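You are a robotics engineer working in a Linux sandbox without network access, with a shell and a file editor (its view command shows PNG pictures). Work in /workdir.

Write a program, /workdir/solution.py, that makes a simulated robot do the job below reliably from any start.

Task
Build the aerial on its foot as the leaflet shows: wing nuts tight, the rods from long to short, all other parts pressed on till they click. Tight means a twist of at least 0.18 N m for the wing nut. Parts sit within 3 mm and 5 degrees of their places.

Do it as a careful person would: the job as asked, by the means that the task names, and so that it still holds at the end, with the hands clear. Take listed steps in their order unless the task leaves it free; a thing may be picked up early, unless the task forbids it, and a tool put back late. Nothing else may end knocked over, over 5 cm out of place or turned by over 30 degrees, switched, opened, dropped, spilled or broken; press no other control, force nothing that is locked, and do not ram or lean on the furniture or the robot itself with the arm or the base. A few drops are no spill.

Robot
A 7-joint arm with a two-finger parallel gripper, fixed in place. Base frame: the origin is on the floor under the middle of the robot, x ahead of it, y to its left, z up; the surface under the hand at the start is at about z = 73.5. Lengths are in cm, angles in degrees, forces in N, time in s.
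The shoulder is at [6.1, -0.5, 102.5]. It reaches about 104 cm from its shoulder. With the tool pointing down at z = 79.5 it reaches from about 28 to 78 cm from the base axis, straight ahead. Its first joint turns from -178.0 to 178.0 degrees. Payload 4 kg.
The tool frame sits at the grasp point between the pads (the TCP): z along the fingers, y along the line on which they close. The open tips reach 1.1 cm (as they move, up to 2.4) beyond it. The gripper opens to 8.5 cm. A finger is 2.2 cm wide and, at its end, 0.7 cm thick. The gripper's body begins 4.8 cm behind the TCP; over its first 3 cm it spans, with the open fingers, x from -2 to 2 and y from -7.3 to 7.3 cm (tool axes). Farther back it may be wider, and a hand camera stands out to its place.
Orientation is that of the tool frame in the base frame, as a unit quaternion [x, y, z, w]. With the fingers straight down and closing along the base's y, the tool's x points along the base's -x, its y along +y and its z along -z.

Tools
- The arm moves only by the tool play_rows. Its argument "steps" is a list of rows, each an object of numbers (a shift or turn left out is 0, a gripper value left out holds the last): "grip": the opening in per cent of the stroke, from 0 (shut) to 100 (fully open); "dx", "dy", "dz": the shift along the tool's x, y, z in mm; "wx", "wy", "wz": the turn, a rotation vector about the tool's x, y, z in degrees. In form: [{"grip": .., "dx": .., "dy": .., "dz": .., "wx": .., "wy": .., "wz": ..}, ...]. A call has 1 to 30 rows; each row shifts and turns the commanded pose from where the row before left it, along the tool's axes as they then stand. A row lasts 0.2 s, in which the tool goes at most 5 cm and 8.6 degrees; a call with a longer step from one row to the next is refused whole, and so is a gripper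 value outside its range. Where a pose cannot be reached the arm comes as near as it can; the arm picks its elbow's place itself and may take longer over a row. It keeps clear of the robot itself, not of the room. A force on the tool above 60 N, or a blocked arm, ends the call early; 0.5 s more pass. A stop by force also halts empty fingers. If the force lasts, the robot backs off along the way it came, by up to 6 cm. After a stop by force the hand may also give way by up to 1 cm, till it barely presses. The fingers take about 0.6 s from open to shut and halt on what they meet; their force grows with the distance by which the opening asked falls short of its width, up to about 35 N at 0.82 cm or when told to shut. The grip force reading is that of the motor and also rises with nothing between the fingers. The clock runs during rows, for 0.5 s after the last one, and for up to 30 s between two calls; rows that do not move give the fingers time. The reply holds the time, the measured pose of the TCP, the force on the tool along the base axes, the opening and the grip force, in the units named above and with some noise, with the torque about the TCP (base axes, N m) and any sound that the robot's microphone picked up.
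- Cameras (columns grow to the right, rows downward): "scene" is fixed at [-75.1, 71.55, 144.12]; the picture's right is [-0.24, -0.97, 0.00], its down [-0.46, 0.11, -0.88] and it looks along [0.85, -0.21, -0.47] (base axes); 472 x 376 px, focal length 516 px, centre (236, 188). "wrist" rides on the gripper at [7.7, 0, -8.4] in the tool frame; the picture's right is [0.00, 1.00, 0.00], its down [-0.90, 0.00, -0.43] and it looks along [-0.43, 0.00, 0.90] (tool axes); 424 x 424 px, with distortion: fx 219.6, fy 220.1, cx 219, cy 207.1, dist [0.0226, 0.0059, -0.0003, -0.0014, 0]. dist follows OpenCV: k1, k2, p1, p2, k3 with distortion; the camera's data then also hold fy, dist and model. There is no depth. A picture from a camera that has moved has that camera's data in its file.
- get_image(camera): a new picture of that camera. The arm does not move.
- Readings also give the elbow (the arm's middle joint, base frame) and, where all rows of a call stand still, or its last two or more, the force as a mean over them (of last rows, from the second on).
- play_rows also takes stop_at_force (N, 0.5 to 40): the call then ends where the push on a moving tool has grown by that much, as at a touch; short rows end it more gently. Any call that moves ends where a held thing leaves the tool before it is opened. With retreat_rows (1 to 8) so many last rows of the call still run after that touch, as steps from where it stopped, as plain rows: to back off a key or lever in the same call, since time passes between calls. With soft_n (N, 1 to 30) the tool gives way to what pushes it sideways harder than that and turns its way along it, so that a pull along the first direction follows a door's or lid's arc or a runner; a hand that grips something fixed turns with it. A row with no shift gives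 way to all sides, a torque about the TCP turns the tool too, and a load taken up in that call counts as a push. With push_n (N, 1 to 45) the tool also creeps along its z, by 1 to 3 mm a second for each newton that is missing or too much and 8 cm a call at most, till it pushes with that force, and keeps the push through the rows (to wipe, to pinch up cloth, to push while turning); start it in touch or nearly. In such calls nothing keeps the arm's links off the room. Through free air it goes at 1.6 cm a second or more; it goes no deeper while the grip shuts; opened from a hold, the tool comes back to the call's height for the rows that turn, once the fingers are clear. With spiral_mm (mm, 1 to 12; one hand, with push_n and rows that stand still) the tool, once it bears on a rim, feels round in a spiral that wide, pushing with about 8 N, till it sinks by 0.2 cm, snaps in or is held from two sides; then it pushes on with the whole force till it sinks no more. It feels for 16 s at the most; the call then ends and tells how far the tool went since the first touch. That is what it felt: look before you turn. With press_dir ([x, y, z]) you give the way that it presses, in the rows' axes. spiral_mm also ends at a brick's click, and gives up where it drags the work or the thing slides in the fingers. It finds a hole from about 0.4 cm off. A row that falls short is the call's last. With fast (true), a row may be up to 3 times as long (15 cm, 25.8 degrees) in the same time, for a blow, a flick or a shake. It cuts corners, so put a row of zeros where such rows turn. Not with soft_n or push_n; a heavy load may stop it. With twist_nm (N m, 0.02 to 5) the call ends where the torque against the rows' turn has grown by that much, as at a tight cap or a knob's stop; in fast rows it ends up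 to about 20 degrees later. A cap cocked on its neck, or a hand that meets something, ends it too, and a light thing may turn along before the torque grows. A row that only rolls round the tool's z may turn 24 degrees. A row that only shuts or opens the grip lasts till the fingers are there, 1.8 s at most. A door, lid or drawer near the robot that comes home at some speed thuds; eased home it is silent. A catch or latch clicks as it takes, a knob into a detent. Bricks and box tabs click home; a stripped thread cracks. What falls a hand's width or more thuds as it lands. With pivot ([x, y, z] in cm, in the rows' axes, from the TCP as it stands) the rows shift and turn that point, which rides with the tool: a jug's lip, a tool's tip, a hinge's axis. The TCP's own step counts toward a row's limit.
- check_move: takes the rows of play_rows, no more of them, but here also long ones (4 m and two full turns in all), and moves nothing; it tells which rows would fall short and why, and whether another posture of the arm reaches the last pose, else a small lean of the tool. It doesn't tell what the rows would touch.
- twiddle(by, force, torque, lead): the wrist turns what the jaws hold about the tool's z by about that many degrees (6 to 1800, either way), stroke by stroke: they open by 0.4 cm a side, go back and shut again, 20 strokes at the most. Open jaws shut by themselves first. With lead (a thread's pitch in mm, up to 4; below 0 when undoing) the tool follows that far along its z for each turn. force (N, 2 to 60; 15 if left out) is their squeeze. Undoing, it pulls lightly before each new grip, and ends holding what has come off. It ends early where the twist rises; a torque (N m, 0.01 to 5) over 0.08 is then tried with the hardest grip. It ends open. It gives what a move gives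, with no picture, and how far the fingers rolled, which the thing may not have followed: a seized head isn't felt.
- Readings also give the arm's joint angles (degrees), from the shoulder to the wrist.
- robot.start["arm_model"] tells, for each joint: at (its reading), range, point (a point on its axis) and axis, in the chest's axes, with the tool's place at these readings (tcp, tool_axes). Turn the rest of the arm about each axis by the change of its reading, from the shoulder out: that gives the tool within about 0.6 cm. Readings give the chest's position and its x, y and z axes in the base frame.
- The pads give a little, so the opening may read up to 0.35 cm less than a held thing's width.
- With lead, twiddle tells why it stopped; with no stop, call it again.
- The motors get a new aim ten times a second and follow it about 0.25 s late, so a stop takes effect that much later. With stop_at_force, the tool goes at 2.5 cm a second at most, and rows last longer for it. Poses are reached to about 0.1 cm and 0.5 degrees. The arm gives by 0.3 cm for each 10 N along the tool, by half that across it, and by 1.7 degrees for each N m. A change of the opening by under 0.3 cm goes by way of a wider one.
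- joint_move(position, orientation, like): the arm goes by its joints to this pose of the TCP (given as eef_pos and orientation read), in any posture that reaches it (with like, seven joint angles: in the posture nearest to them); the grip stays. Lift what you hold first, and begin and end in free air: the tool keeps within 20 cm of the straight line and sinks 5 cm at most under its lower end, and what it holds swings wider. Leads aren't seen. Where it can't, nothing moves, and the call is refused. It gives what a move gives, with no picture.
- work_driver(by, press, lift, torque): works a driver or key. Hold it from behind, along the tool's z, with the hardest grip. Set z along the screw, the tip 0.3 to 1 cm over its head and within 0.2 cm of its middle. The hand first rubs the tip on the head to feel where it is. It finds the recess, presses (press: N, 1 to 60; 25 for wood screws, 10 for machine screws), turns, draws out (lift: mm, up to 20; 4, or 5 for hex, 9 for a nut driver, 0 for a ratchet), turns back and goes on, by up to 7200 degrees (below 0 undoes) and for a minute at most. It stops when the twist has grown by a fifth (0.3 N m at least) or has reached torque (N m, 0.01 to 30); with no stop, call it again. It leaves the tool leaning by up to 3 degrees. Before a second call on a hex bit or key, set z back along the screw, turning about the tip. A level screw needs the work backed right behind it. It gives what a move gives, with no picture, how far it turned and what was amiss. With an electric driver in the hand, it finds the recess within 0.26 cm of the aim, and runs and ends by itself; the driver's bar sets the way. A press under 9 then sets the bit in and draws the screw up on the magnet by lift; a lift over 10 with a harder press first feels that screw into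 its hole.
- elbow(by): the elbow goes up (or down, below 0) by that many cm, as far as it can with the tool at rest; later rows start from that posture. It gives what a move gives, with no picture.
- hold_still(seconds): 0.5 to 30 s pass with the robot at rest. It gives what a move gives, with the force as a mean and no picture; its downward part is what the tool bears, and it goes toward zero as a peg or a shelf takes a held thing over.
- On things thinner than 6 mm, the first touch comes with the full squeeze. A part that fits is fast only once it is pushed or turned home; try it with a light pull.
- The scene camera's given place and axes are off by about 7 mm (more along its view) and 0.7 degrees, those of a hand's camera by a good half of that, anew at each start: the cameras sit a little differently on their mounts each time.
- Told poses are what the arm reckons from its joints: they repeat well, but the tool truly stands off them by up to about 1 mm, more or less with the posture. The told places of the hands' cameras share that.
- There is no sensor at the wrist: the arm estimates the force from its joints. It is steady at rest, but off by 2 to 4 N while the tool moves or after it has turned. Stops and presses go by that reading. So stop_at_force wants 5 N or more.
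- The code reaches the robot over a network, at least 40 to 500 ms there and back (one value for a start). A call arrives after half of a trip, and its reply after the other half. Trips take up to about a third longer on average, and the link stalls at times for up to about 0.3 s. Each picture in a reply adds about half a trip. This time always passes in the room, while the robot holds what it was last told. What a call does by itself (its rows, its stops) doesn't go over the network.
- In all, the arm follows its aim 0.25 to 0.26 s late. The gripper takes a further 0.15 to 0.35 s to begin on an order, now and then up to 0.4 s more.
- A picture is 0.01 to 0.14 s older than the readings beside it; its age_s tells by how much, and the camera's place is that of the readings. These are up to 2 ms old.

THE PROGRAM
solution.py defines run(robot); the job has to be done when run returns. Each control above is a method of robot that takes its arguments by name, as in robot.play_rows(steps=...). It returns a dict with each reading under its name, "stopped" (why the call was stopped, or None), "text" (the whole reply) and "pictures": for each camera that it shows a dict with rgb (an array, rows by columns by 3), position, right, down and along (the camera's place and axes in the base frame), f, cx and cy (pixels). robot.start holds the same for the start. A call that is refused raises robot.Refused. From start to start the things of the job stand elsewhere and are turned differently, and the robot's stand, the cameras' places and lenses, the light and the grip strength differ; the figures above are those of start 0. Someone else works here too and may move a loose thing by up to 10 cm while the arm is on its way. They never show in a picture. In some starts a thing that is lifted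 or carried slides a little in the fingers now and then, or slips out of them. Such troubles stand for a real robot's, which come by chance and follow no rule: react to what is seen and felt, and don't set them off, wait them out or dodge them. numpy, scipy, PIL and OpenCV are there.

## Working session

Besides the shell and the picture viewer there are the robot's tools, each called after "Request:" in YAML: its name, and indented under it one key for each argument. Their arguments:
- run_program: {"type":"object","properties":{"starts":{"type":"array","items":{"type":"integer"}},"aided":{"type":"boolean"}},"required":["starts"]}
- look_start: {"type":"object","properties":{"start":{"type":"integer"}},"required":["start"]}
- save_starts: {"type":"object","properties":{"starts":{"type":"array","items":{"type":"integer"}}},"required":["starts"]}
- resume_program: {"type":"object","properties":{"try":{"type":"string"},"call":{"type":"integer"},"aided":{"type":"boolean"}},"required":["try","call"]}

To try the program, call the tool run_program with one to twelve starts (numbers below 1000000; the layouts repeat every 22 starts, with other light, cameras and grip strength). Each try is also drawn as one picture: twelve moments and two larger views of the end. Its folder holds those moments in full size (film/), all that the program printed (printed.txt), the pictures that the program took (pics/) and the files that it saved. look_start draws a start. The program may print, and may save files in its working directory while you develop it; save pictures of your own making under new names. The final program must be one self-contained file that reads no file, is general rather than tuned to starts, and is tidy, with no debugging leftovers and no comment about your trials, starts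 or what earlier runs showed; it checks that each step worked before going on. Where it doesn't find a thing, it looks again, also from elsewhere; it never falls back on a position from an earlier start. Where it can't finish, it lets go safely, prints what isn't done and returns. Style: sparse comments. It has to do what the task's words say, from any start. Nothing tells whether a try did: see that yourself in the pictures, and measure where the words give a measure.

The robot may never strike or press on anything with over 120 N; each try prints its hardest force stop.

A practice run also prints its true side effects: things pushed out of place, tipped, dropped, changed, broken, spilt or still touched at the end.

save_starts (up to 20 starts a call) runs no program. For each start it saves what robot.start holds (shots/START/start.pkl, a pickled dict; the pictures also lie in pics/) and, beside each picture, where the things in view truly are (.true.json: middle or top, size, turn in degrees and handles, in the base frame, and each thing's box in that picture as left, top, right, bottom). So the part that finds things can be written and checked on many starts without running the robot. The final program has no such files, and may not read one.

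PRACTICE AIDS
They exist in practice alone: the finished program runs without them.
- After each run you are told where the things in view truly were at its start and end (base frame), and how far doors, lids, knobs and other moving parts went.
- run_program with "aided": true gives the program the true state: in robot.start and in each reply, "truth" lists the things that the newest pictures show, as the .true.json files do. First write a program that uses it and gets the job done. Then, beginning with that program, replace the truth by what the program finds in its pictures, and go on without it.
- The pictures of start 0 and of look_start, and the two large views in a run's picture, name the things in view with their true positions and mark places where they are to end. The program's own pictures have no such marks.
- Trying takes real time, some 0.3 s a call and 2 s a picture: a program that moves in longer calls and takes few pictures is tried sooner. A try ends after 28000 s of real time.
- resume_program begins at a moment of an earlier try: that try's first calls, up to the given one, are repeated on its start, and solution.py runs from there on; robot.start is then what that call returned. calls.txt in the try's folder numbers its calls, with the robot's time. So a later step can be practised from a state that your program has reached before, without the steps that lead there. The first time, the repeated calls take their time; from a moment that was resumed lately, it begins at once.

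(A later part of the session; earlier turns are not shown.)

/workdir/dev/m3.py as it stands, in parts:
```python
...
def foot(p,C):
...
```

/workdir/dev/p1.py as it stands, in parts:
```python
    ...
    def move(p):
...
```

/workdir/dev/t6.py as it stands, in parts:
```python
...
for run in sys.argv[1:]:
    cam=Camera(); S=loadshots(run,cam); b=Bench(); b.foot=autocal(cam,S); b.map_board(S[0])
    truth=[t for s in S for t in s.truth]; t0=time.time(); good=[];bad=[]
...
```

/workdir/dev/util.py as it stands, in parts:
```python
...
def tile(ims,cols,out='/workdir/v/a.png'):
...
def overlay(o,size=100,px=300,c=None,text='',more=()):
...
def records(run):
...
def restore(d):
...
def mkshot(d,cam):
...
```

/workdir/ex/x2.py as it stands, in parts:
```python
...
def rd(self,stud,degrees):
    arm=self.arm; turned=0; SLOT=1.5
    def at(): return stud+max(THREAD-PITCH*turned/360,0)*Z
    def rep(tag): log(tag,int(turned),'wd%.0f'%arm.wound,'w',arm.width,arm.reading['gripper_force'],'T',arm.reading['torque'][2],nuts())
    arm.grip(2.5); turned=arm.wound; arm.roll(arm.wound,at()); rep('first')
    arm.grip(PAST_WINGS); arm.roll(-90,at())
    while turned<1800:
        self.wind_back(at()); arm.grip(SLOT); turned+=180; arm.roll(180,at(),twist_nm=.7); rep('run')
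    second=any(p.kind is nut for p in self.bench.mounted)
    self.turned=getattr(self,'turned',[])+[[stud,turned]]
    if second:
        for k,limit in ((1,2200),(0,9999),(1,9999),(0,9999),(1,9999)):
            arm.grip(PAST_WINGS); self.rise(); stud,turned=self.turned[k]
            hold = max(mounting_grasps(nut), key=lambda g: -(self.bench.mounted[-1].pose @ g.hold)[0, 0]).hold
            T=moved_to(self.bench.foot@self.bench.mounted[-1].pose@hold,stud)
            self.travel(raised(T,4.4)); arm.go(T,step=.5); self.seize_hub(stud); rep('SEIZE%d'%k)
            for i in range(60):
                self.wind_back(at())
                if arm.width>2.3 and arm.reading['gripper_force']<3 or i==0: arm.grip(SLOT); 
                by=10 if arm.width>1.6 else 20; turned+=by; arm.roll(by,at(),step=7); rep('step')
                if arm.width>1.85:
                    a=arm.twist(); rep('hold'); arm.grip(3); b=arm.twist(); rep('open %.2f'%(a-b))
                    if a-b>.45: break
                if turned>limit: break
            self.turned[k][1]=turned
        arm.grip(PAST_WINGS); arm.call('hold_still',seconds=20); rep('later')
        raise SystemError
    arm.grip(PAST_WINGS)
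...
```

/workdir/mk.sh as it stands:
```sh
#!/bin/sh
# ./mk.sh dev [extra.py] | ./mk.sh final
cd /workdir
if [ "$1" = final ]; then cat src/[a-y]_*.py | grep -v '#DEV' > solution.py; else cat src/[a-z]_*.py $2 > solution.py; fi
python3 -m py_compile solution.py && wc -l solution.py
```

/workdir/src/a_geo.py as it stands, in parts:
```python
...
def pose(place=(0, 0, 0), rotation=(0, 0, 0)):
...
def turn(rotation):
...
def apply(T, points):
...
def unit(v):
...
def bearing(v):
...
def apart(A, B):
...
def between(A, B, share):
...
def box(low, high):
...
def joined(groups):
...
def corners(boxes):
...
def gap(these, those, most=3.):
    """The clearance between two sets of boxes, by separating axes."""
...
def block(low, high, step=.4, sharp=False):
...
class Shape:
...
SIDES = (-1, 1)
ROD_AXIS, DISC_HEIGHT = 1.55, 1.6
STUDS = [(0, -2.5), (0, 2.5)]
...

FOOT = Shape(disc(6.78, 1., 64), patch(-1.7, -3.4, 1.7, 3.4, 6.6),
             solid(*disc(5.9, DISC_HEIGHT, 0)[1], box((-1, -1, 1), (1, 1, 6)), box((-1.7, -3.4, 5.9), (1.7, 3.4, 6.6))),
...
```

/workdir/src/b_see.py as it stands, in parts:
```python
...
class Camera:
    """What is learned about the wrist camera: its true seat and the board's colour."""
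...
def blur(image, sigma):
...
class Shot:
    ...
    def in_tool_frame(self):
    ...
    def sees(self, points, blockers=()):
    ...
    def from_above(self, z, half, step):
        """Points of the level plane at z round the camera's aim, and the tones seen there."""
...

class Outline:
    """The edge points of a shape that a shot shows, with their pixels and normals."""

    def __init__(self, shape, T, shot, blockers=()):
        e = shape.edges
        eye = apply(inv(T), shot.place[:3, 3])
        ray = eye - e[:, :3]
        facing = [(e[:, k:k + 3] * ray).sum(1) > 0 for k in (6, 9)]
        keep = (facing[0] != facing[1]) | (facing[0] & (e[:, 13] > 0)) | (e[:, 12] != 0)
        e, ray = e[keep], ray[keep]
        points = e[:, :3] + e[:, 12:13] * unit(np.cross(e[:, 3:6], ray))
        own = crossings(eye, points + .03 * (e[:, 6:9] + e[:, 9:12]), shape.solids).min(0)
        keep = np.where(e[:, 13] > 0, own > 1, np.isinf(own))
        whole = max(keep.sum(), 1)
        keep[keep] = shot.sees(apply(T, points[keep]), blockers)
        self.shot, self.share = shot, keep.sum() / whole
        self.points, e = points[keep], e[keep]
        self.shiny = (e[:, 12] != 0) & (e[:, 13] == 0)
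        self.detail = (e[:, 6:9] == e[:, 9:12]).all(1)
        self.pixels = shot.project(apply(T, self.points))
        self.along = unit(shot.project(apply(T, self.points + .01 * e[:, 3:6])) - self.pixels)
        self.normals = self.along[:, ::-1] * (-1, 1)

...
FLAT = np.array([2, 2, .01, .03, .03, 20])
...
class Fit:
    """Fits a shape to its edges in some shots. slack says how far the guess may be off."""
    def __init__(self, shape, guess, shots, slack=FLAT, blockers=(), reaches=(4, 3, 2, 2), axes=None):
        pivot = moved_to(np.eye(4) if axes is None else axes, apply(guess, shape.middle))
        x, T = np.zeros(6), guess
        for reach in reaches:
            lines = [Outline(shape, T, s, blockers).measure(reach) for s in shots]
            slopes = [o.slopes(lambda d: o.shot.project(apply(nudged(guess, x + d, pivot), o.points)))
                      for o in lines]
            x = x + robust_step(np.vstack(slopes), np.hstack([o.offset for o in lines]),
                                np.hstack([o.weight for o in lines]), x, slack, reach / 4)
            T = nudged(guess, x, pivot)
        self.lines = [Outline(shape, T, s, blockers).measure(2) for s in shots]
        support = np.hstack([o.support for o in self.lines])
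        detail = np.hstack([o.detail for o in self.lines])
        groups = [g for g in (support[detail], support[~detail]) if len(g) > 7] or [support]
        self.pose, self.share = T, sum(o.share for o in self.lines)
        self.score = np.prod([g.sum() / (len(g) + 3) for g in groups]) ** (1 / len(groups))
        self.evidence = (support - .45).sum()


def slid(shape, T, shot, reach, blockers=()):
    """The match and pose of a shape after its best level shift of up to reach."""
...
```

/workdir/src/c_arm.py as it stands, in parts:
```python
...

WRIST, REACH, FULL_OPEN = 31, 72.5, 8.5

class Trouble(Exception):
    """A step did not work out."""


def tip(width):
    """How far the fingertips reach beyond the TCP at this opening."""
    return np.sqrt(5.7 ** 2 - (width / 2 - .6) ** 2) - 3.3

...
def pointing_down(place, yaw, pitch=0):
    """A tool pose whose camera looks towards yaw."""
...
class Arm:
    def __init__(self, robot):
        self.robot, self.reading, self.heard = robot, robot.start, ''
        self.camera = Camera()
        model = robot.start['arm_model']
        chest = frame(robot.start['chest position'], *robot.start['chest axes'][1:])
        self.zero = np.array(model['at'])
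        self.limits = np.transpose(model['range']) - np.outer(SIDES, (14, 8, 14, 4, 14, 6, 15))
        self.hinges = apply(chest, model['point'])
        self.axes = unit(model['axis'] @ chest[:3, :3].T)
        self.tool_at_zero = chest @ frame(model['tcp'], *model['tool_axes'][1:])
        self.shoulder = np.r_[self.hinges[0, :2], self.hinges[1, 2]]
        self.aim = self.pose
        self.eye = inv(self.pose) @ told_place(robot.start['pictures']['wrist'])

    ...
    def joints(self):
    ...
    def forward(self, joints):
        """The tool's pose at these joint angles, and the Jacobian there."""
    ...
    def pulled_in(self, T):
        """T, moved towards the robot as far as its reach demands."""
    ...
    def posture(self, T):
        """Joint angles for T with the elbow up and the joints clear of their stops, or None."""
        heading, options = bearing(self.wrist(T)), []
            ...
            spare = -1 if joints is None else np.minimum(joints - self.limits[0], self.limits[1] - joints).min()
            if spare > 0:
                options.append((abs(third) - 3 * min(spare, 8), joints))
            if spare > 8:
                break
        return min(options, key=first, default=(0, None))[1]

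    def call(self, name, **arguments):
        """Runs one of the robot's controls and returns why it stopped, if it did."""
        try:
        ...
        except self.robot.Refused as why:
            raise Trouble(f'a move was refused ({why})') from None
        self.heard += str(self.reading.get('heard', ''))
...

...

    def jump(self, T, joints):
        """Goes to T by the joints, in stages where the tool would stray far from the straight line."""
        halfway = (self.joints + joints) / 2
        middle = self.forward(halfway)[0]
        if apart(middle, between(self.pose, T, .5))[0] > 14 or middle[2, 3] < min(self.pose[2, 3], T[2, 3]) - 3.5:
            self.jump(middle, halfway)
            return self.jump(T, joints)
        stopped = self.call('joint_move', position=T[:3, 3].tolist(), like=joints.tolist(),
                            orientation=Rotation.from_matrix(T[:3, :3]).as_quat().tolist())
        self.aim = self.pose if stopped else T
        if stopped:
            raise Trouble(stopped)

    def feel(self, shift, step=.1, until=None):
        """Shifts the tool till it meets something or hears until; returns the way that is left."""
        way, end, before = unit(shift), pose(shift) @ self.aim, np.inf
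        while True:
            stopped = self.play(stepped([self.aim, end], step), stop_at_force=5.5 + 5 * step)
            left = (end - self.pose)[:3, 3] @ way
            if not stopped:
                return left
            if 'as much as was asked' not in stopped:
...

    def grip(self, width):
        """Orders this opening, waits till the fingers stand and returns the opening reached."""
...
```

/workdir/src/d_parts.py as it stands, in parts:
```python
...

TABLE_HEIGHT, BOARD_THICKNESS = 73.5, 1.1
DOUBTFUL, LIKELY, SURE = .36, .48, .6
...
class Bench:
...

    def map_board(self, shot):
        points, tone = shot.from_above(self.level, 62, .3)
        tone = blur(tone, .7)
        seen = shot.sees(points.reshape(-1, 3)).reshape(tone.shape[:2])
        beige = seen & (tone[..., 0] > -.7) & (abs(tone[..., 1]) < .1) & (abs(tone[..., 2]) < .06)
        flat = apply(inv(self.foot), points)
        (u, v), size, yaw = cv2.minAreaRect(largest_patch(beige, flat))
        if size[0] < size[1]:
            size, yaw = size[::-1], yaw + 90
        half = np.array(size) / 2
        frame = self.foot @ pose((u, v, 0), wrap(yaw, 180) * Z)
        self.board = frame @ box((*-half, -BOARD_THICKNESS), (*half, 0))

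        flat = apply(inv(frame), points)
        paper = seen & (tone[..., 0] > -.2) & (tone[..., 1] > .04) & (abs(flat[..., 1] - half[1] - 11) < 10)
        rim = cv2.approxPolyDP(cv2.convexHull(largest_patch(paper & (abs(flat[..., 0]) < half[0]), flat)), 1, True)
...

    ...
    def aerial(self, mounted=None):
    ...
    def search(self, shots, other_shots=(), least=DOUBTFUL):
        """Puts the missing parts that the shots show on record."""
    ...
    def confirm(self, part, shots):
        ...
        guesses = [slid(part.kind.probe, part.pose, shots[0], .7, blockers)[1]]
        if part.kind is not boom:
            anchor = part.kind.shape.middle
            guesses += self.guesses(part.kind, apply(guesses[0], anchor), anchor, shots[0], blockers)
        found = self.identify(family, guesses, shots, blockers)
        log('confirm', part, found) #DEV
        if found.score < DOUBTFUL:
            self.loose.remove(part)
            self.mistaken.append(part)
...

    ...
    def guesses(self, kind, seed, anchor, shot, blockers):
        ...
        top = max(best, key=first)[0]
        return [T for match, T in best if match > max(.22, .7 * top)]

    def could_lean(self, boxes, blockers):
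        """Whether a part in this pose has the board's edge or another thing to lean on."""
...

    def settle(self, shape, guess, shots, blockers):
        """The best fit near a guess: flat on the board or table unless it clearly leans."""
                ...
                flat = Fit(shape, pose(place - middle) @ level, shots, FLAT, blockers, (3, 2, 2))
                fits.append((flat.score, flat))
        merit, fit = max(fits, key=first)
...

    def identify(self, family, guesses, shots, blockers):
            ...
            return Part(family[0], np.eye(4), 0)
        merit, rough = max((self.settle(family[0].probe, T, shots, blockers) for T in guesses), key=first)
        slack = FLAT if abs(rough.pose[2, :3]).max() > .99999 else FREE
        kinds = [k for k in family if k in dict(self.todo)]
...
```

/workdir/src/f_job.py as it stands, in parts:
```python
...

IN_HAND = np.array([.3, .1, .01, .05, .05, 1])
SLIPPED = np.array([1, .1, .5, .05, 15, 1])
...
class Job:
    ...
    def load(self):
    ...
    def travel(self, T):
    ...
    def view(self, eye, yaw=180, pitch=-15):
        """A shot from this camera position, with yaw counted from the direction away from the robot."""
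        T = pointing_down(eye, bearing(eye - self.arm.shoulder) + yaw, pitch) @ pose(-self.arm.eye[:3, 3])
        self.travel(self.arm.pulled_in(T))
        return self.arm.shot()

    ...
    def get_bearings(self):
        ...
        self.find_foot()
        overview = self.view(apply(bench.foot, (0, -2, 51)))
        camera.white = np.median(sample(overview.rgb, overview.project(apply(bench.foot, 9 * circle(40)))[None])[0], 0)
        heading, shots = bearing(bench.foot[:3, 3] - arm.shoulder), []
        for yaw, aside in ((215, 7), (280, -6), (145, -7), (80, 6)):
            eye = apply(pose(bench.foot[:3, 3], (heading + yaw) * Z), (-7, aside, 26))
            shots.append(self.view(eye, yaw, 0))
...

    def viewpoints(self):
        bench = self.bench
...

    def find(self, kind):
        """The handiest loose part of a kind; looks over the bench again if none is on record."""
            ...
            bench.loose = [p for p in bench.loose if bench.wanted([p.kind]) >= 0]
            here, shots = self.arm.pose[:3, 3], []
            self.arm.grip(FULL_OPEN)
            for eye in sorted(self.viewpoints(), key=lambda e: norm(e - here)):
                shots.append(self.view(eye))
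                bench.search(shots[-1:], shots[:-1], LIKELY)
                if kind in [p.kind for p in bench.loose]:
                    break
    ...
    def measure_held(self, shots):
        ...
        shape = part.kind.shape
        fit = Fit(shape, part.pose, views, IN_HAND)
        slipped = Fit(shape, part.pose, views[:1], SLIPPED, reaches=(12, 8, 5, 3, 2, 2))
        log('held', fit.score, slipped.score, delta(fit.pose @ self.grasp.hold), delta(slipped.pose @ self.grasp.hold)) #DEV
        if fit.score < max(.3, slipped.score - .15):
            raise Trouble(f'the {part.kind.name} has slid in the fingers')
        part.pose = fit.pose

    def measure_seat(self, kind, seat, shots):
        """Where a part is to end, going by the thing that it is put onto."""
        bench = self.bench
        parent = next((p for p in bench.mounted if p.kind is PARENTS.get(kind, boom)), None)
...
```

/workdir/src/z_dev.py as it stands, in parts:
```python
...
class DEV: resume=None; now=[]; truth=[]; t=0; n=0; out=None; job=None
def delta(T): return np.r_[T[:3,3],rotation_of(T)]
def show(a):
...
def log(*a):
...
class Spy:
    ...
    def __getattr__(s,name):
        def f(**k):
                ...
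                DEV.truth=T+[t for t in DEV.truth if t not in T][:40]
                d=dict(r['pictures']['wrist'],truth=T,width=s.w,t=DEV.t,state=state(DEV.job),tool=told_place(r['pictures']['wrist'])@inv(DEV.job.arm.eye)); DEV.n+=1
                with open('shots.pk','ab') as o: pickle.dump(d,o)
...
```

```bash
cd /workdir && cat > dev/ed.py <<'E'
def ed(f,*pairs):
    p='/workdir/src/'+f; s=open(p).read()
    for a,b in zip(pairs[::2],pairs[1::2]):
        if isinstance(a,tuple):
            assert s.count(a[0])==1,(s.count(a[0]),a[0]); i=s.index(a[0]); j=s.index(a[1],i+len(a[0])) if a[1] else len(s); s=s[:i]+b+s[j:]
        else:
            assert s.count(a)==1,(s.count(a),a); s=s.replace(a,b)
    open(p,'w').write(s)
E
python3 - <<'E'
exec(open('/workdir/dev/ed.py').read())
ed('a_geo.py',"ROD_AXIS, DISC_HEIGHT = 1.55, 1.6","ROD_AXIS, DISC_HEIGHT, BOARD_THICKNESS = 1.55, 1.65, 1.1",
"FOOT = Shape(","BOARD = Shape(block((-43, -19, -BOARD_THICKNESS), (43, 19, 0), 2, True))\nFOOT = Shape(")
ed('b_see.py',"""        facing = [(e[:, k:k + 3] * ray).sum(1) > 0 for k in (6, 9)]
""","""        grazing = .3 * on_face(e) * norm(ray, axis=1)
        facing = [(e[:, k:k + 3] * ray).sum(1) > grazing for k in (6, 9)]
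""",
"self.detail = (e[:, 6:9] == e[:, 9:12]).all(1)","self.detail = on_face(e)",
"class Outline:",'''def on_face(edges):
    """Which edge points belong to tubes or to marks on a face, rather than to corners."""
    return (edges[:, 6:9] == edges[:, 9:12]).all(1)


class Outline:''',
"        self.evidence = (support - .45).sum()\n","        self.evidence = (support - .45).sum()\n        self.detail = support[detail].sum() / (detail.sum() + 3)\n")
ed('c_arm.py',"self.camera = Camera()\n","self.camera, self.barred = Camera(), []\n",
"        self.hinges = apply(","        self.limits[:, 0] = -AWAY_FROM_MAST, AWAY_FROM_MAST\n        self.hinges = apply(",
"WRIST, REACH, FULL_OPEN = 31, 72.5, 8.5","WRIST, REACH, FULL_OPEN, AWAY_FROM_MAST = 31, 72.5, 8.5, 112",
"            if spare > 0:\n","            if spare > 0 and all(abs(joints - q).max() > 12 for q in self.barred):\n",
"            if spare > 8:\n","            if spare > 8 and options:\n",
("    def jump(","    def feel("),'''    def jump(self, T, joints):
        """Goes to T by the joints, in stages where the tool would stray far or the whole move is refused."""
        halfway = (self.joints + joints) / 2
        middle = self.forward(halfway)[0]
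        if apart(middle, between(self.pose, T, .5))[0] < 14 and middle[2, 3] > min(self.pose[2, 3], T[2, 3]) - 3:
            try:
                stopped = self.call('joint_move', position=T[:3, 3].tolist(), like=joints.tolist(),
                                    orientation=Rotation.from_matrix(T[:3, :3]).as_quat().tolist())
                self.aim = self.pose if stopped else T
                if stopped:
                    raise Trouble(stopped)
                return
            except Refusal:
                log('refused', self.joints, joints) #DEV
                if abs(joints - self.joints).max() < 40:
                    self.barred = [joints, *self.barred[:5]]
                    raise
        self.jump(middle, halfway)
        self.jump(T, joints)

''',
"raise Trouble(f'a move was refused ({why})')","raise Refusal(f'a move was refused ({why})')",
'''    """A step did not work out."""
''','''    """A step did not work out."""


class Refusal(Trouble):
    """The robot declined a move."""
''')
ed('d_parts.py',"TABLE_HEIGHT, BOARD_THICKNESS = 73.5, 1.1","TABLE_HEIGHT = 73.5",
("    def map_board(","        paper = "),'''    def map_board(self, shot):
        """Finds the board's edges and the leaflet that stands behind it."""
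        blockers = [self.aerial()]
        guess = max((slid(BOARD, self.foot @ turn(a * Z), shot, 10, blockers) for a in range(-15, 16)), key=first)[1]
        fit = Fit(BOARD, guess, [shot], FLAT, blockers, (6, 4, 3, 2, 2))
        log('board', fit.score, fit.share, delta(inv(self.foot) @ fit.pose)) #DEV
        if fit.score < DOUBTFUL:
            raise Trouble("the board's edges are not seen")
        frame, half = fit.pose, BOARD.corners.max(0)[:2]
        self.board = frame @ BOARD.solids[0]

        points, tone = shot.from_above(self.level, 62, .3)
        tone, flat = blur(tone, .7), apply(inv(frame), points)
        seen = shot.sees(points.reshape(-1, 3)).reshape(tone.shape[:2])
''',
"""        if part.kind is not boom:
            anchor = part.kind.shape.middle
""","""        anchor = part.kind.shape.middle
        if part.kind is boom:
            guesses += [guesses[0] @ pose(anchor, roll * X) @ pose(-anchor) for roll in (-90, 90)]
            guesses = [T for T in guesses if T[2, 2] > -.5]
        else:
""",
"    def could_lean(",'''    def could_lie(self, shape, T):
        """Whether a part in this pose has ground under its middle and is not sunk into it."""
        ground, under = joined([self.ground(), self.aerial([])]), apply(T, shape.middle)
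        under[2] = apply(T, shape.corners)[:, 2].min()
        return gap(box(under - .3, under + .3)[None], ground) < .1 and gap(T @ shape.solids, ground) > -.3

    def could_lean(''',
"fits.append((flat.score, flat))","fits.append((flat.score - (0 if self.could_lie(shape, flat.pose) else .15), flat))",
"        merit, rough = max((self.settle(family[0].probe, T, shots, blockers) for T in guesses), key=first)\n",
"        settled = [self.settle(family[0].probe, T, shots, blockers) for T in guesses]\n        merit, rough = max(settled, key=lambda s: s[0] + .12 * s[1].detail)\n")
ed('f_job.py',"""        T = pointing_down(eye, bearing(eye - self.arm.shoulder) + yaw, pitch) @ pose(-self.arm.eye[:3, 3])
        self.travel(self.arm.pulled_in(T))
""","""        T = pointing_down(eye, bearing(eye - self.arm.shoulder) + yaw, pitch) @ pose(-self.arm.eye[:3, 3])
        self.travel(self.arm.pulled_in(T))
""",
"        overview = self.view(apply(bench.foot, (0, -2, 51)))\n        camera.white",
"        heading, shots = bearing(bench.foot[:3, 3] - arm.shoulder), []\n        overview = self.view(apply(bench.foot, (0, -2, 51)), bearing(-bench.foot[:3, 1]) - heading)\n        camera.white",
"        heading, shots = bearing(bench.foot[:3, 3] - arm.shoulder), []\n        for yaw","        for yaw",
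("    def viewpoints(","    def find("),'''    def views(self, nearest_first=False):
        """Shots that cover the board, from other places each time."""
        arm, bench = self.arm, self.bench
        shift = .1 * np.sin(2 * bench.surveys)
        bench.surveys += 1
        spots = apply(bench.board, [(s * u + shift, s * .45 + shift, 1) for s in SIDES for u in (-.9, -.3, .3, .9)])
        arm.grip(FULL_OPEN)
        for spot in sorted(spots, key=lambda s: nearest_first * norm(s - arm.pose[:3, 3])):
            out = (spot - arm.shoulder) * (1, 1, 0)
            try:
                yield self.view(spot + max(NEAREST_VIEW - norm(out), 0) * unit(out) + 30 * Z)
            except Trouble as why:
                print(f'One view is left out: {why}.')

    def survey(self):
        self.bench.search(list(self.views()))
        log('survey', *self.bench.loose) #DEV

''',
"""            here, shots = self.arm.pose[:3, 3], []
            self.arm.grip(FULL_OPEN)
            for eye in sorted(self.viewpoints(), key=lambda e: norm(e - here)):
                shots.append(self.view(eye))
                bench.search(shots[-1:], shots[:-1], LIKELY)
""","""            shots = []
            for shot in self.views(True):
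                bench.search([shot], shots, LIKELY)
                shots.append(shot)
""",
"IN_HAND = ","NEAREST_VIEW = 38\nIN_HAND = ",
("        fit = Fit(shape, part.pose, views, IN_HAND)","    def measure_seat"),'''        slipped = Fit(shape, part.pose, views[:1], SLIPPED, reaches=(12, 8, 5, 3, 2, 2))
        starts = part.pose, slid(shape, part.pose, views[0], .25)[1]
        fit = max((Fit(shape, T, views, IN_HAND) for T in starts), key=lambda f: f.score)
        log('held', fit.score, slipped.score, delta(fit.pose @ self.grasp.hold), delta(slipped.pose @ self.grasp.hold)) #DEV
        if fit.score < max(.3, slipped.score - .15):
            raise Trouble(f'the {part.kind.name} has slid in the fingers')
        part.pose = fit.pose

''')
E
cat > dev/h2.py <<'E'
exec(open('/workdir/dev/util.py').read())
import re
ims=[]
for run in sys.argv[2:]:
    R=records(run)
    for l in open(f'/workdir/runs/{run}/log.txt'):
        if ' held ' in l:
            n=int(re.search('#(\d+)',l).group(1)); cam,b=restore(R[n]); p=b.carried[0]
            if sys.argv[1] not in p.kind.name: continue
            V=[mkshot(R[i],cam).in_tool_frame() for i in (n,n-1)]; sh=p.kind.shape; H=R[n]['state']['hold'][0]
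            fs=[Fit(sh,T,V,IN_HAND) for T in (p.pose,slid(sh,p.pose,V[0],.25)[1])]+[Fit(sh,p.pose,V[:1],SLIPPED,reaches=(12,8,5,3,2,2))]
            print(run[4:],n,p.kind.name[:5],*['%.2f %s'%(f.score,show(delta(f.pose@H)[[0,1,2,4]])) for f in fs])
            ims.append(overlay(fs[1].lines[0],90,300))
tile(ims[:8],4)
E
python3 dev/h2.py nut 018_start0 018_start1 018_start17; python3 dev/h1.py
```

```text
start0 48 wing  0.41 [-.06 .02 -.07 -.00] 0.41 [-.08 .02 -.07 -.00] 0.60 [-.19 -.00 .03 .46]
start0 53 wing  0.59 [.00 -.06 -.08 .00] 0.59 [.00 -.06 -.08 .00] 0.60 [-.20 -.06 .15 .82]
start0 53 wing  0.59 [.00 -.06 -.08 .00] 0.59 [.00 -.06 -.08 .00] 0.60 [-.20 -.06 .15 .82]
start0 57 wing  0.62 [.08 -.03 .02 .00] 0.62 [.08 -.03 .02 .00] 0.63 [-.11 -.03 .24 1.03]
start0 57 wing  0.62 [.08 -.03 .02 .00] 0.62 [.08 -.03 .02 .00] 0.63 [-.11 -.03 .24 1.03]
start1 50 wing  0.62 [.11 -.02 -.05 .00] 0.62 [.11 -.02 -.05 .00] 0.64 [-.07 -.02 .14 .99]
start1 51 wing  0.62 [.10 -.02 -.05 .00] 0.62 [.10 -.02 -.05 .00] 0.63 [-.06 -.04 .12 .96]
start1 51 wing  0.62 [.10 -.02 -.05 .00] 0.62 [.10 -.02 -.05 .00] 0.63 [-.06 -.04 .12 .96]
start1 51 wing  0.62 [.10 -.02 -.05 .00] 0.62 [.10 -.02 -.05 .00] 0.63 [-.06 -.04 .12 .96]
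start1 51 wing  0.62 [.10 -.02 -.05 .00] 0.62 [.10 -.02 -.05 .00] 0.63 [-.06 -.04 .12 .96]
start1 51 wing  0.62 [.10 -.02 -.05 .00] 0.62 [.10 -.02 -.05 .00] 0.63 [-.06 -.04 .12 .96]
start1 51 wing  0.62 [.10 -.02 -.05 .00] 0.62 [.10 -.02 -.05 .00] 0.63 [-.06 -.04 .12 .96]
start1 51 wing  0.62 [.10 -.02 -.05 .00] 0.62 [.10 -.02 -.05 .00] 0.63 [-.06 -.04 .12 .96]
start1 51 wing  0.62 [.10 -.02 -.05 .00] 0.62 [.10 -.02 -.05 .00] 0.63 [-.06 -.04 .12 .96]
start1 55 wing  0.66 [-.02 .00 -.06 .00] 0.66 [-.02 .00 -.06 .00] 0.66 [-.19 -.00 .11 1.29]
start1 55 wing  0.66 [-.02 .00 -.06 .00] 0.66 [-.02 .00 -.06 .00] 0.66 [-.19 -.00 .11 1.29]
start1 55 wing  0.66 [-.02 .00 -.06 .00] 0.66 [-.02 .00 -.06 .00] 0.66 [-.19 -.00 .11 1.29]
start1 55 wing  0.66 [-.02 .00 -.06 .00] 0.66 [-.02 .00 -.06 .00] 0.66 [-.19 -.00 .11 1.29]
018_start0 [71, 70] <balun 0.86 (13.9,47.9) t0 e0.05,-0.02,0.00 y-0> plain 0.92/92 fine 0.89/48
018_start0 [71, 70] <balun 0.74 (13.9,47.9) t90 e0.01,-0.04,-0.05 y11> plain 0.80/92 fine 0.00/0
018_start0 [71, 70] <balun 0.41 (14.1,48.3) t90 e0.22,0.42,0.45 y89> plain 0.45/92 fine 0.00/0
018_start0 [71, 70] <balun 0.86 (13.9,47.9) t180 e0.05,-0.02,-0.00 y-0> plain 0.92/92 fine 0.00/0
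018_start0 [70] <balun 0.83 (13.9,47.9) t0 e0.04,-0.01,-0.00 y-0> plain 0.93/46 fine 0.89/24
018_start0 [70] <balun 0.76 (13.9,47.9) t90 e0.02,-0.00,-0.05 y-12> plain 0.84/46 fine 0.00/0
018_start0 [70] <balun 0.85 (13.9,47.9) t180 e0.05,-0.01,-0.00 y-1> plain 0.93/46 fine 0.00/0
018_start1 [32] <boom 0.88 (33.1,23.0) t90 e0.05,-0.18,0.09 y-0> plain 0.97/49 fine 0.00/0
018_start1 [32] <boom 0.88 (33.1,23.0) t90 e0.05,-0.18,0.09 y-0> plain 0.96/49 fine 0.00/0
018_start1 [9, 8] <boom 0.90 (33.0,23.0) t90 e0.02,-0.18,0.09 y-0> plain 0.95/158 fine 0.00/0
018_start1 [9, 8] <boom 0.90 (32.5,23.5) t90 e-0.48,0.32,0.09 y-0> plain 0.95/158 fine 0.00/0/workdir/dev/h2.py:8: SyntaxWarning: invalid escape sequence '\d'
  n=int(re.search('#(\d+)',l).group(1)); cam,b=restore(R[n]); p=b.carried[0]
Traceback (most recent call last):
<unknown>:1: SyntaxWarning: invalid escape sequence '\d'
  File "/workdir/dev/h2.py", line 8, in <module>
    n=int(re.search('#(\d+)',l).group(1)); cam,b=restore(R[n]); p=b.carried[0]
                                                                  ~~~~~~~~~^^^
IndexError: list index out of range
```

View /workdir/v/a.png

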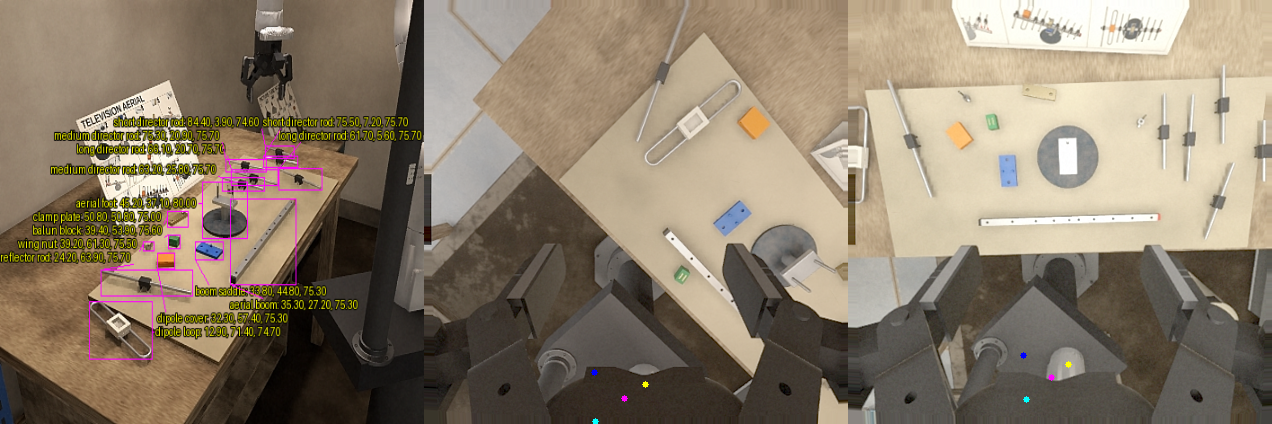

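```bash
cd /workdir && python3 - <<'E'
exec(open('/workdir/dev/ed.py').read())
ed('d_parts.py',"        return [T for match, T in best if match > max(.22, .7 * top)]","        return [T for i, (match, T) in enumerate(best) if match > max(.22, (.7 if i else .4) * top)]")
ed('f_job.py',"""        starts = part.pose, slid(shape, part.pose, views[0], .25)[1]
        fit = max((Fit(shape, T, views, IN_HAND) for T in starts), key=lambda f: f.score)
""","""        fit, newest = Fit(shape, part.pose, views, IN_HAND), Fit(shape, part.pose, views[:1], IN_HAND)
        fit = newest if newest.score > fit.score + .07 else fit
""")
E
python3 dev/h1.py | tail -6; sed -i 's/b.map_board(S\[0\])/b.map_board(S[0])/' dev/t6.py; python3 dev/t6.py 014_start2 014_start3 014_start11 014_start13
```

```text
018_start1 [32] <boom 0.33 (32.6,23.5) t0 e-0.37,0.25,0.09 y-0> plain 0.96/49 fine 0.13/102
018_start1 [32] <boom 0.88 (33.1,23.0) t90 e0.05,-0.18,0.09 y-0> plain 0.97/49 fine 0.00/0
018_start1 [32] <boom 0.88 (33.1,23.0) t90 e0.05,-0.18,0.09 y-0> plain 0.96/49 fine 0.00/0
018_start1 [9, 8] <boom 0.91 (33.0,23.0) t0 e0.03,-0.19,0.09 y-0> plain 0.95/158 fine 0.91/211
018_start1 [9, 8] <boom 0.90 (33.0,23.0) t90 e0.02,-0.18,0.09 y-0> plain 0.95/158 fine 0.00/0
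018_start1 [9, 8] <boom 0.90 (32.5,23.5) t90 e-0.48,0.32,0.09 y-0> plain 0.95/158 fine 0.00/0
014_start2 8.1s 15 sadd 0.86, cove 0.76, balu 0.85, boom 0.91, refl 0.66, shor 0.66, shor 0.65, long 0.62, medi 0.62, medi 0.62, long 0.60, dipo 0.71, clam 0.84, wing 0.77, wing 0.71 
    BAD 
014_start3 11.6s 15 sadd 0.82, cove 0.81, balu 0.85, boom 0.87, shor 0.71, shor 0.69, medi 0.61, refl 0.61, medi 0.53, long 0.50, long 0.47, dipo 0.74, clam 0.79, wing 0.72, wing 0.54 
    BAD 
014_start11 8.1s 15 sadd 0.82, cove 0.81, balu 0.66, boom 0.85, shor 0.73, refl 0.66, medi 0.65, long 0.59, shor 0.58, medi 0.56, long 0.56, dipo 0.74, clam 0.74, wing 0.76, wing 0.62 
    BAD (medi 0.37) t100/0
014_start13 10.1s 15 sadd 0.75, cove 0.78, balu 0.82, boom 0.77 t19/0, medi 0.64, refl 0.63, shor 0.62, long 0.53, medi 0.52, long 0.51 t0/174, shor 0.50, dipo 0.74, clam 0.75, wing 0.68, wing 0.53 
    BAD 
```

```bash
cd /workdir && python3 - <<'E'
s=open('ex/x2.py').read()
s=s.replace("if arm.width>1.85:","if arm.width>1.7:").replace("arm.call('hold_still',seconds=20); rep('later')\n        raise SystemError","arm.call('hold_still',seconds=10); rep('later')")
s=s.replace("((1,2200),(0,9999),(1,9999),(0,9999),(1,9999))","((1,2130),(0,9999),(1,9999),(0,9999))")
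import pickle
f=pickle.load(open('shots/17/start.pkl','rb'))['pictures']['wrist']['f']
s+='''
Job.tighten=lambda s,p:s.tight.append(p)
_ph=Job.push_home
def ph(self,kind,height):
    ok=_ph(self,kind,height); a=self.arm
    if ok and kind in (balun,cover) and abs(a.robot.start['pictures']['wrist']['f']-%r)<1e-3:
        def go(tag,rows):
            a.heard=''; st=a.call('play_rows',steps=rows); log('POP',kind.name,tag,a.pose[2,3]-height,a.reading['contact_force'],a.heard,st)
        for ax in ('dx','dy'):
            for d in (1,2,3):
                go('%%s %%d'%%(ax,d),[{ax:d/3}]*3); go('back',[{ax:-d/3}]*3)
        for i in range(4): go('up',[{'dz':-.7}]*2)
        for i in range(4): go('down',[{'dz':.75}]*2)
        go('twice',([{'dz':-1.}]*6+[{'dz':1.}]*6+[{}]*3)*2)
    return ok
Job.push_home=ph
'''%f
open('ex/x4.py','w').write(s)
E
./mk.sh dev ex/x4.py
```

```text
1759 solution.py
```

Request:
run_program:
  starts: [17,3,8,11,13,20]
  aided: true

```text
start 17: the program ran to its end; ended at 1272 s after 839 calls; force stops 0; side effects: none; picture: runs/021_start17/film.png
truly, at the start (base frame, cm): aerial foot middle [48.7, 3.0, 80.0], turned -90.0 degrees; boom saddle middle [46.2, 16.5, 75.3], turned -90.0 degrees; aerial boom middle [34.7, 3.1, 75.3], turned -90.0 degrees; clamp plate middle [56.0, -10.7, 75.0], turned -6.0 degrees; wing nut middle [61.0, -11.4, 75.5], turned 124.0 degrees; wing nut middle [37.2, -30.0, 75.5], turned -51.0 degrees; reflector rod middle [53.8, 45.8, 75.7], turned -65.0 degrees; dipole loop middle [52.0, 35.8, 75.8], turned -94.0 degrees; balun block middle [30.8, 14.7, 75.6], turned -76.0 degrees; dipole cover middle [60.6, 28.0, 75.3], turned 4.0 degrees; long director rod middle [45.7, -34.2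, 75.7], turned -90.0 degrees; long director rod middle [51.7, -23.4, 75.7], turned -90.0 degrees; medium director rod middle [45.7, -19.8, 75.7], turned -90.0 degrees; medium director rod middle [51.7, -30.6, 75.7], turned -90.0 degrees; short director rod middle [51.7, -37.8, 75.7], turned -90.0 degrees; short director rod middle [52.4, -46.6, 74.6], turned 53.0 degrees
truly, at the end (base frame, cm): aerial foot middle [46.7, -0.7, 80.0], turned -152.0 degrees; boom saddle middle [46.7, -0.8, 81.9], turned -152.0 degrees; aerial boom middle [47.6, -0.3, 82.7], turned -151.0 degrees; clamp plate middle [46.7, -0.8, 83.9], turned 29.0 degrees; wing nut middle [47.9, -2.9, 85.3], turned 79.0 degrees; wing nut middle [45.5, 1.5, 85.3], turned -180.0 degrees; reflector rod middle [64.2, 8.7, 83.8], turned -151.0 degrees; dipole loop middle [59.1, 5.9, 84.1], turned -152.0 degrees; dipole cover middle [59.1, 5.9, 86.1], turned -151.0 degrees; long director rod middle [54.4, 3.4, 83.8], turned -152.0 degrees; long director rod middle [50.7, 1.4, 83.8], turned -151.0 degrees; medium director rod middle [42.6, -3.0, 83.8], turned -152.0 degrees; medium director rod middle [38.7, -5.1, 83.8], turned -152.0 degrees; short director rod middle [34.9, -7.2, 83.8], turned -152.0 degrees; short director rod middle [31.0, -9.3, 83.8], turned 28.0 degrees; beige work board middle [45.2, 3.0, 74.0], turned -90.0 degrees
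The aerial is built.

start 3: the program ran to its end; ended at 1062 s after 571 calls; force stops 0; side effects: none; picture: runs/021_start3/film.png
truly, at the start (base frame, cm): aerial foot middle [53.5, 29.5, 80.0], turned -45.0 degrees; boom saddle middle [42.2, 37.3, 75.3], turned -45.0 degrees; aerial boom middle [43.6, 19.7, 75.3], turned -45.0 degrees; clamp plate middle [61.3, 18.2, 75.0], turned -45.0 degrees; wing nut middle [31.5, 37.1, 75.5], turned 46.0 degrees; wing nut middle [75.2, 25.8, 75.5], turned -60.0 degrees; reflector rod middle [34.4, 64.2, 75.7], turned 136.0 degrees; dipole loop middle [30.2, 52.8, 75.8], turned -45.0 degrees; balun block middle [41.2, 56.7, 75.6], turned -66.0 degrees; dipole cover middle [20.9, 52.6, 75.3], turned -2.0 degrees; long director rod middle [78.0, -5.9, 75.7], turned -14.0 degrees; long director rod middle [83.1, 22.3, 75.5], turned -28.0 degrees; medium director rod middle [67.5, 11.2, 75.7], turned -45.0 degrees; medium director rod middle [79.4, 7.8, 75.7], turned -45.0 degrees; short director rod middle [92.0, 0.6, 74.6], turned 34.0 degrees; short director rod middle [47.3, 7.1, 75.7], turned -133.0 degrees
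truly, at the end (base frame, cm): aerial foot middle [54.5, 30.6, 80.0], turned -8.0 degrees; boom saddle middle [54.6, 30.6, 81.9], turned -7.0 degrees; aerial boom middle [53.5, 30.8, 82.7], turned -7.0 degrees; clamp plate middle [54.6, 30.6, 83.9], turned -8.0 degrees; wing nut middle [54.2, 28.1, 85.3], turned -79.0 degrees; wing nut middle [54.8, 33.1, 85.3], turned 131.0 degrees; reflector rod middle [34.4, 64.2, 75.7], turned 137.0 degrees; dipole loop middle [30.2, 52.8, 75.8], turned -45.0 degrees; balun block middle [66.6, -3.0, 75.6], turned -60.0 degrees; long director rod middle [78.0, -5.9, 75.7], turned -14.0 degrees; long director rod middle [83.2, 22.3, 75.5], turned -28.0 degrees; medium director rod middle [70.3, 7.7, 75.7], turned 0.0 degrees; medium director rod middle [79.4, 7.9, 75.7], turned -45.0 degrees; short director rod middle [92.0, 0.6, 74.6], turned 34.0 degrees; short director rod middle [47.3, 7.1, 75.7], turned -133.0 degrees; beige work board middle [51.1, 27.0, 74.0], turned -45.0 degrees
Trouble: a move was refused (row 1 steps farther than a row can; nothing moved).
Trouble: a move fell short.
Trouble: no wing nut is in sight.
Trouble: no wing nut is in sight.
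Trouble: no wing nut is in sight.
Trouble: no wing nut is in sight.
Trouble: no wing nut is in sight.
Trouble: the wing nut is not where it was seen.
Not mounted: wing nut, dipole, reflector, balun, cover, long rod, long rod, medium rod, medium rod, short rod, short rod
Wing nuts tight: 0 of 2

start 8: the program ran to its end; ended at 1609 s after 840 calls; force stops 0; side effects: none; picture: runs/021_start8/film.png
truly, at the start (base frame, cm): aerial foot middle [51.9, 37.2, 80.0], turned -44.0 degrees; boom saddle middle [43.2, 56.3, 75.3], turned -11.0 degrees; aerial boom middle [42.0, 27.2, 75.3], turned -44.0 degrees; clamp plate middle [59.8, 25.9, 75.0], turned -44.0 degrees; wing nut middle [72.7, 31.4, 75.5], turned 56.0 degrees; wing nut middle [70.6, 36.9, 75.5], turned -139.0 degrees; reflector rod middle [14.5, 63.6, 74.6], turned 118.0 degrees; dipole loop middle [32.7, 63.9, 75.8], turned -44.0 degrees; balun block middle [23.5, 61.4, 75.6], turned -79.0 degrees; dipole cover middle [56.3, 50.8, 75.3], turned -141.0 degrees; long director rod middle [76.0, -2.9, 74.6], turned -142.0 degrees; long director rod middle [72.8, 20.8, 75.7], turned -44.0 degrees; medium director rod middle [66.1, 19.1, 75.7], turned -44.0 degrees; medium director rod middle [78.0, 15.8, 75.7], turned -44.0 degrees; short director rod middle [92.8, 4.4, 74.6], turned -137.0 degrees; short director rod middle [71.2, 14.0, 75.7], turned -44.0 degrees
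truly, at the end (base frame, cm): aerial foot middle [51.9, 37.2, 80.0], turned -45.0 degrees; boom saddle middle [52.0, 37.2, 81.9], turned -45.0 degrees; aerial boom middle [51.2, 38.0, 82.7], turned -45.0 degrees; clamp plate middle [52.0, 37.2, 83.9], turned -45.0 degrees; wing nut middle [50.1, 35.4, 85.3], turned -41.0 degrees; wing nut middle [53.7, 39.0, 85.3], turned 29.0 degrees; reflector rod middle [37.8, 51.4, 83.8], turned 135.0 degrees; dipole loop middle [41.9, 47.3, 83.9], turned -44.0 degrees; dipole cover middle [41.9, 47.3, 86.0], turned 135.0 degrees; long director rod middle [48.7, 40.5, 83.8], turned -44.0 degrees; long director rod middle [45.8, 43.5, 83.8], turned -44.0 degrees; medium director rod middle [55.3, 34.0, 83.8], turned -45.0 degrees; medium director rod middle [58.4, 30.9, 83.8], turned -45.0 degrees; short director rod middle [64.6, 24.7, 83.8], turned -45.0 degrees; short director rod middle [61.5, 27.8, 83.8], turned -45.0 degrees; beige work board middle [49.5, 34.7, 74.0], turned -44.0 degrees
Trouble: the reflector is not where it was seen.
Trouble: the fingers cannot get at the cover.
Trouble: the long rod is not where it was seen.
Trouble: the held thing left the tool; the commanded pose is now the measured one.
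Trouble: the medium rod looks different each time.
Trouble: the held thing left the tool; the commanded pose is now the measured one.
The aerial is built.

start 11: the program ran to its end; ended at 1365 s after 913 calls; force stops 0; side effects: none; picture: runs/021_start11/film.png
truly, at the start (base frame, cm): aerial foot middle [53.5, 36.6, 80.0], turned -45.0 degrees; boom saddle middle [42.2, 44.4, 75.3], turned -45.0 degrees; aerial boom middle [43.5, 26.7, 75.3], turned -45.0 degrees; clamp plate middle [65.5, 3.2, 75.0], turned -59.0 degrees; wing nut middle [43.7, 63.7, 75.5], turned 138.0 degrees; wing nut middle [69.4, 28.7, 75.5], turned 168.0 degrees; reflector rod middle [30.7, 64.6, 75.7], turned 120.0 degrees; dipole loop middle [16.0, 62.6, 74.8], turned 133.0 degrees; balun block middle [28.3, 73.7, 75.1], turned 35.0 degrees; dipole cover middle [48.3, 53.6, 75.3], turned -29.0 degrees; long director rod middle [77.7, 8.2, 75.7], turned -45.0 degrees; long director rod middle [74.3, 20.0, 75.7], turned -45.0 degrees; medium director rod middle [67.5, 18.3, 75.7], turned -45.0 degrees; medium director rod middle [79.4, 15.0, 75.7], turned -45.0 degrees; short director rod middle [91.1, 6.0, 74.6], turned -168.0 degrees; short director rod middle [72.6, 13.3, 75.7], turned -45.0 degrees
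truly, at the end (base frame, cm): aerial foot middle [53.5, 36.7, 80.0], turned -47.0 degrees; boom saddle middle [53.6, 36.6, 81.9], turned -47.0 degrees; aerial boom middle [52.9, 37.5, 82.7], turned -47.0 degrees; clamp plate middle [53.6, 36.7, 83.9], turned -47.0 degrees; wing nut middle [55.3, 38.4, 85.3], turned -141.0 degrees; wing nut middle [51.7, 35.0, 85.3], turned 111.0 degrees; reflector rod middle [40.0, 51.3, 83.8], turned 133.0 degrees; dipole loop middle [43.9, 47.1, 83.9], turned 133.0 degrees; dipole cover middle [43.9, 47.1, 86.0], turned -47.0 degrees; long director rod middle [50.5, 40.0, 83.8], turned -47.0 degrees; long director rod middle [47.6, 43.1, 83.8], turned -47.0 degrees; medium director rod middle [56.7, 33.3, 83.8], turned -47.0 degrees; medium director rod middle [59.7, 30.1, 83.8], turned -47.0 degrees; short director rod middle [65.7, 23.6, 83.8], turned -47.0 degrees; short director rod middle [62.7, 26.8, 83.8], turned -47.0 degrees; beige work board middle [51.1, 34.1, 74.0], turned -45.0 degrees
Trouble: the cover has slid in the fingers.
Trouble: the cover has slid in the fingers.
Trouble: stopped in row 6: the held thing left the tool; the commanded pose is now the measured one.
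The aerial is built.

start 13: the program ran to its end; ended at 1585 s after 1021 calls; force stops 0; side effects: none; picture: runs/021_start13/film.png
truly, at the start (base frame, cm): aerial foot middle [50.0, 33.0, 80.0], turned -45.0 degrees; boom saddle middle [37.8, 64.1, 75.3], turned -47.0 degrees; aerial boom middle [35.8, 15.6, 75.3], turned 135.0 degrees; clamp plate middle [55.0, 21.7, 75.0], turned 129.0 degrees; wing nut middle [38.9, 59.3, 75.5], turned -149.0 degrees; wing nut middle [65.9, 37.1, 75.5], turned -29.0 degrees; reflector rod middle [22.0, 61.0, 75.7], turned -45.0 degrees; dipole loop middle [12.5, 63.6, 74.7], turned -61.0 degrees; balun block middle [28.4, 47.5, 75.6], turned -45.0 degrees; dipole cover middle [42.7, 54.2, 75.3], turned -152.0 degrees; long director rod middle [77.1, -7.2, 74.9], turned 99.0 degrees; long director rod middle [70.8, 16.5, 75.7], turned -45.0 degrees; medium director rod middle [64.0, 14.8, 75.7], turned -45.0 degrees; medium director rod middle [75.9, 11.4, 75.7], turned -45.0 degrees; short director rod middle [90.8, 5.6, 74.6], turned -15.0 degrees; short director rod middle [69.1, 9.7, 75.7], turned -45.0 degrees
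truly, at the end (base frame, cm): aerial foot middle [44.5, 32.2, 80.0], turned -26.0 degrees; boom saddle middle [44.5, 32.2, 81.9], turned -27.0 degrees; aerial boom middle [43.5, 32.7, 82.7], turned -27.0 degrees; clamp plate middle [44.5, 32.1, 83.9], turned 153.0 degrees; wing nut middle [43.4, 29.9, 85.3], turned -179.0 degrees; wing nut middle [45.6, 34.4, 85.3], turned 90.0 degrees; reflector rod middle [26.7, 41.3, 83.8], turned -27.0 degrees; dipole loop middle [31.8, 38.6, 84.0], turned -27.0 degrees; dipole cover middle [31.8, 38.6, 86.0], turned 153.0 degrees; long director rod middle [40.4, 34.3, 83.8], turned -26.0 degrees; long director rod middle [36.6, 36.2, 83.8], turned -27.0 degrees; medium director rod middle [48.6, 30.1, 83.8], turned -27.0 degrees; medium director rod middle [52.5, 28.1, 83.8], turned -27.0 degrees; short director rod middle [60.3, 24.1, 83.8], turned -27.0 degrees; short director rod middle [56.4, 26.1, 83.8], turned -27.0 degrees; beige work board middle [47.5, 30.6, 74.0], turned -45.0 degrees
Trouble: the fingers met something beside the cover.
Trouble: the cover is not where it was seen.
The aerial is built.

start 20: the program ran to its end; ended at 1465 s after 942 calls; force stops 0; side effects: none; picture: runs/021_start20/film.png
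truly, at the start (base frame, cm): aerial foot middle [39.0, 35.9, 80.0], turned -44.0 degrees; boom saddle middle [27.6, 43.6, 75.3], turned -44.0 degrees; aerial boom middle [29.1, 26.0, 75.3], turned -44.0 degrees; clamp plate middle [54.6, 30.3, 75.0], turned 157.0 degrees; wing nut middle [22.6, 57.2, 75.5], turned -49.0 degrees; wing nut middle [62.6, 29.9, 75.5], turned 180.0 degrees; reflector rod middle [4.8, 70.0, 74.6], turned 88.0 degrees; dipole loop middle [34.9, 58.5, 75.8], turned -136.0 degrees; balun block middle [46.0, 47.0, 75.6], turned -65.0 degrees; dipole cover middle [18.4, 62.7, 75.3], turned 78.0 degrees; long director rod middle [63.5, 7.8, 75.7], turned -44.0 degrees; long director rod middle [60.0, 19.6, 75.7], turned -44.0 degrees; medium director rod middle [53.2, 17.8, 75.7], turned -44.0 degrees; medium director rod middle [65.1, 14.6, 75.7], turned -44.0 degrees; short director rod middle [66.3, -4.0, 74.6], turned -12.0 degrees; short director rod middle [76.5, 4.7, 74.6], turned 5.0 degrees
truly, at the end (base frame, cm): aerial foot middle [35.3, 35.5, 80.0], turned -44.0 degrees; boom saddle middle [35.3, 35.6, 81.9], turned -44.0 degrees; aerial boom middle [34.5, 36.3, 82.7], turned -44.0 degrees; clamp plate middle [35.3, 35.5, 83.9], turned 135.0 degrees; wing nut middle [33.5, 33.7, 85.3], turned -83.0 degrees; wing nut middle [37.0, 37.3, 85.3], turned -168.0 degrees; reflector rod middle [21.0, 49.5, 83.8], turned -44.0 degrees; dipole loop middle [25.2, 45.5, 83.9], turned 136.0 degrees; dipole cover middle [25.1, 45.5, 86.0], turned -44.0 degrees; long director rod middle [32.0, 38.7, 83.8], turned -44.0 degrees; long director rod middle [29.0, 41.7, 83.8], turned -44.0 degrees; medium director rod middle [38.6, 32.3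, 83.8], turned -44.0 degrees; medium director rod middle [41.7, 29.2, 83.8], turned -44.0 degrees; short director rod middle [44.9, 26.2, 83.8], turned 136.0 degrees; short director rod middle [48.0, 23.1, 83.8], turned 136.0 degrees; beige work board middle [36.6, 33.5, 74.0], turned -44.0 degrees
Trouble: stopped in row 5: the held thing left the tool; the commanded pose is now the measured one.
Trouble: a move was refused (it found no way there; nothing moved).
Trouble: the medium rod does not go on.
Trouble: the short rod is not where it was seen.
The aerial is built.
```

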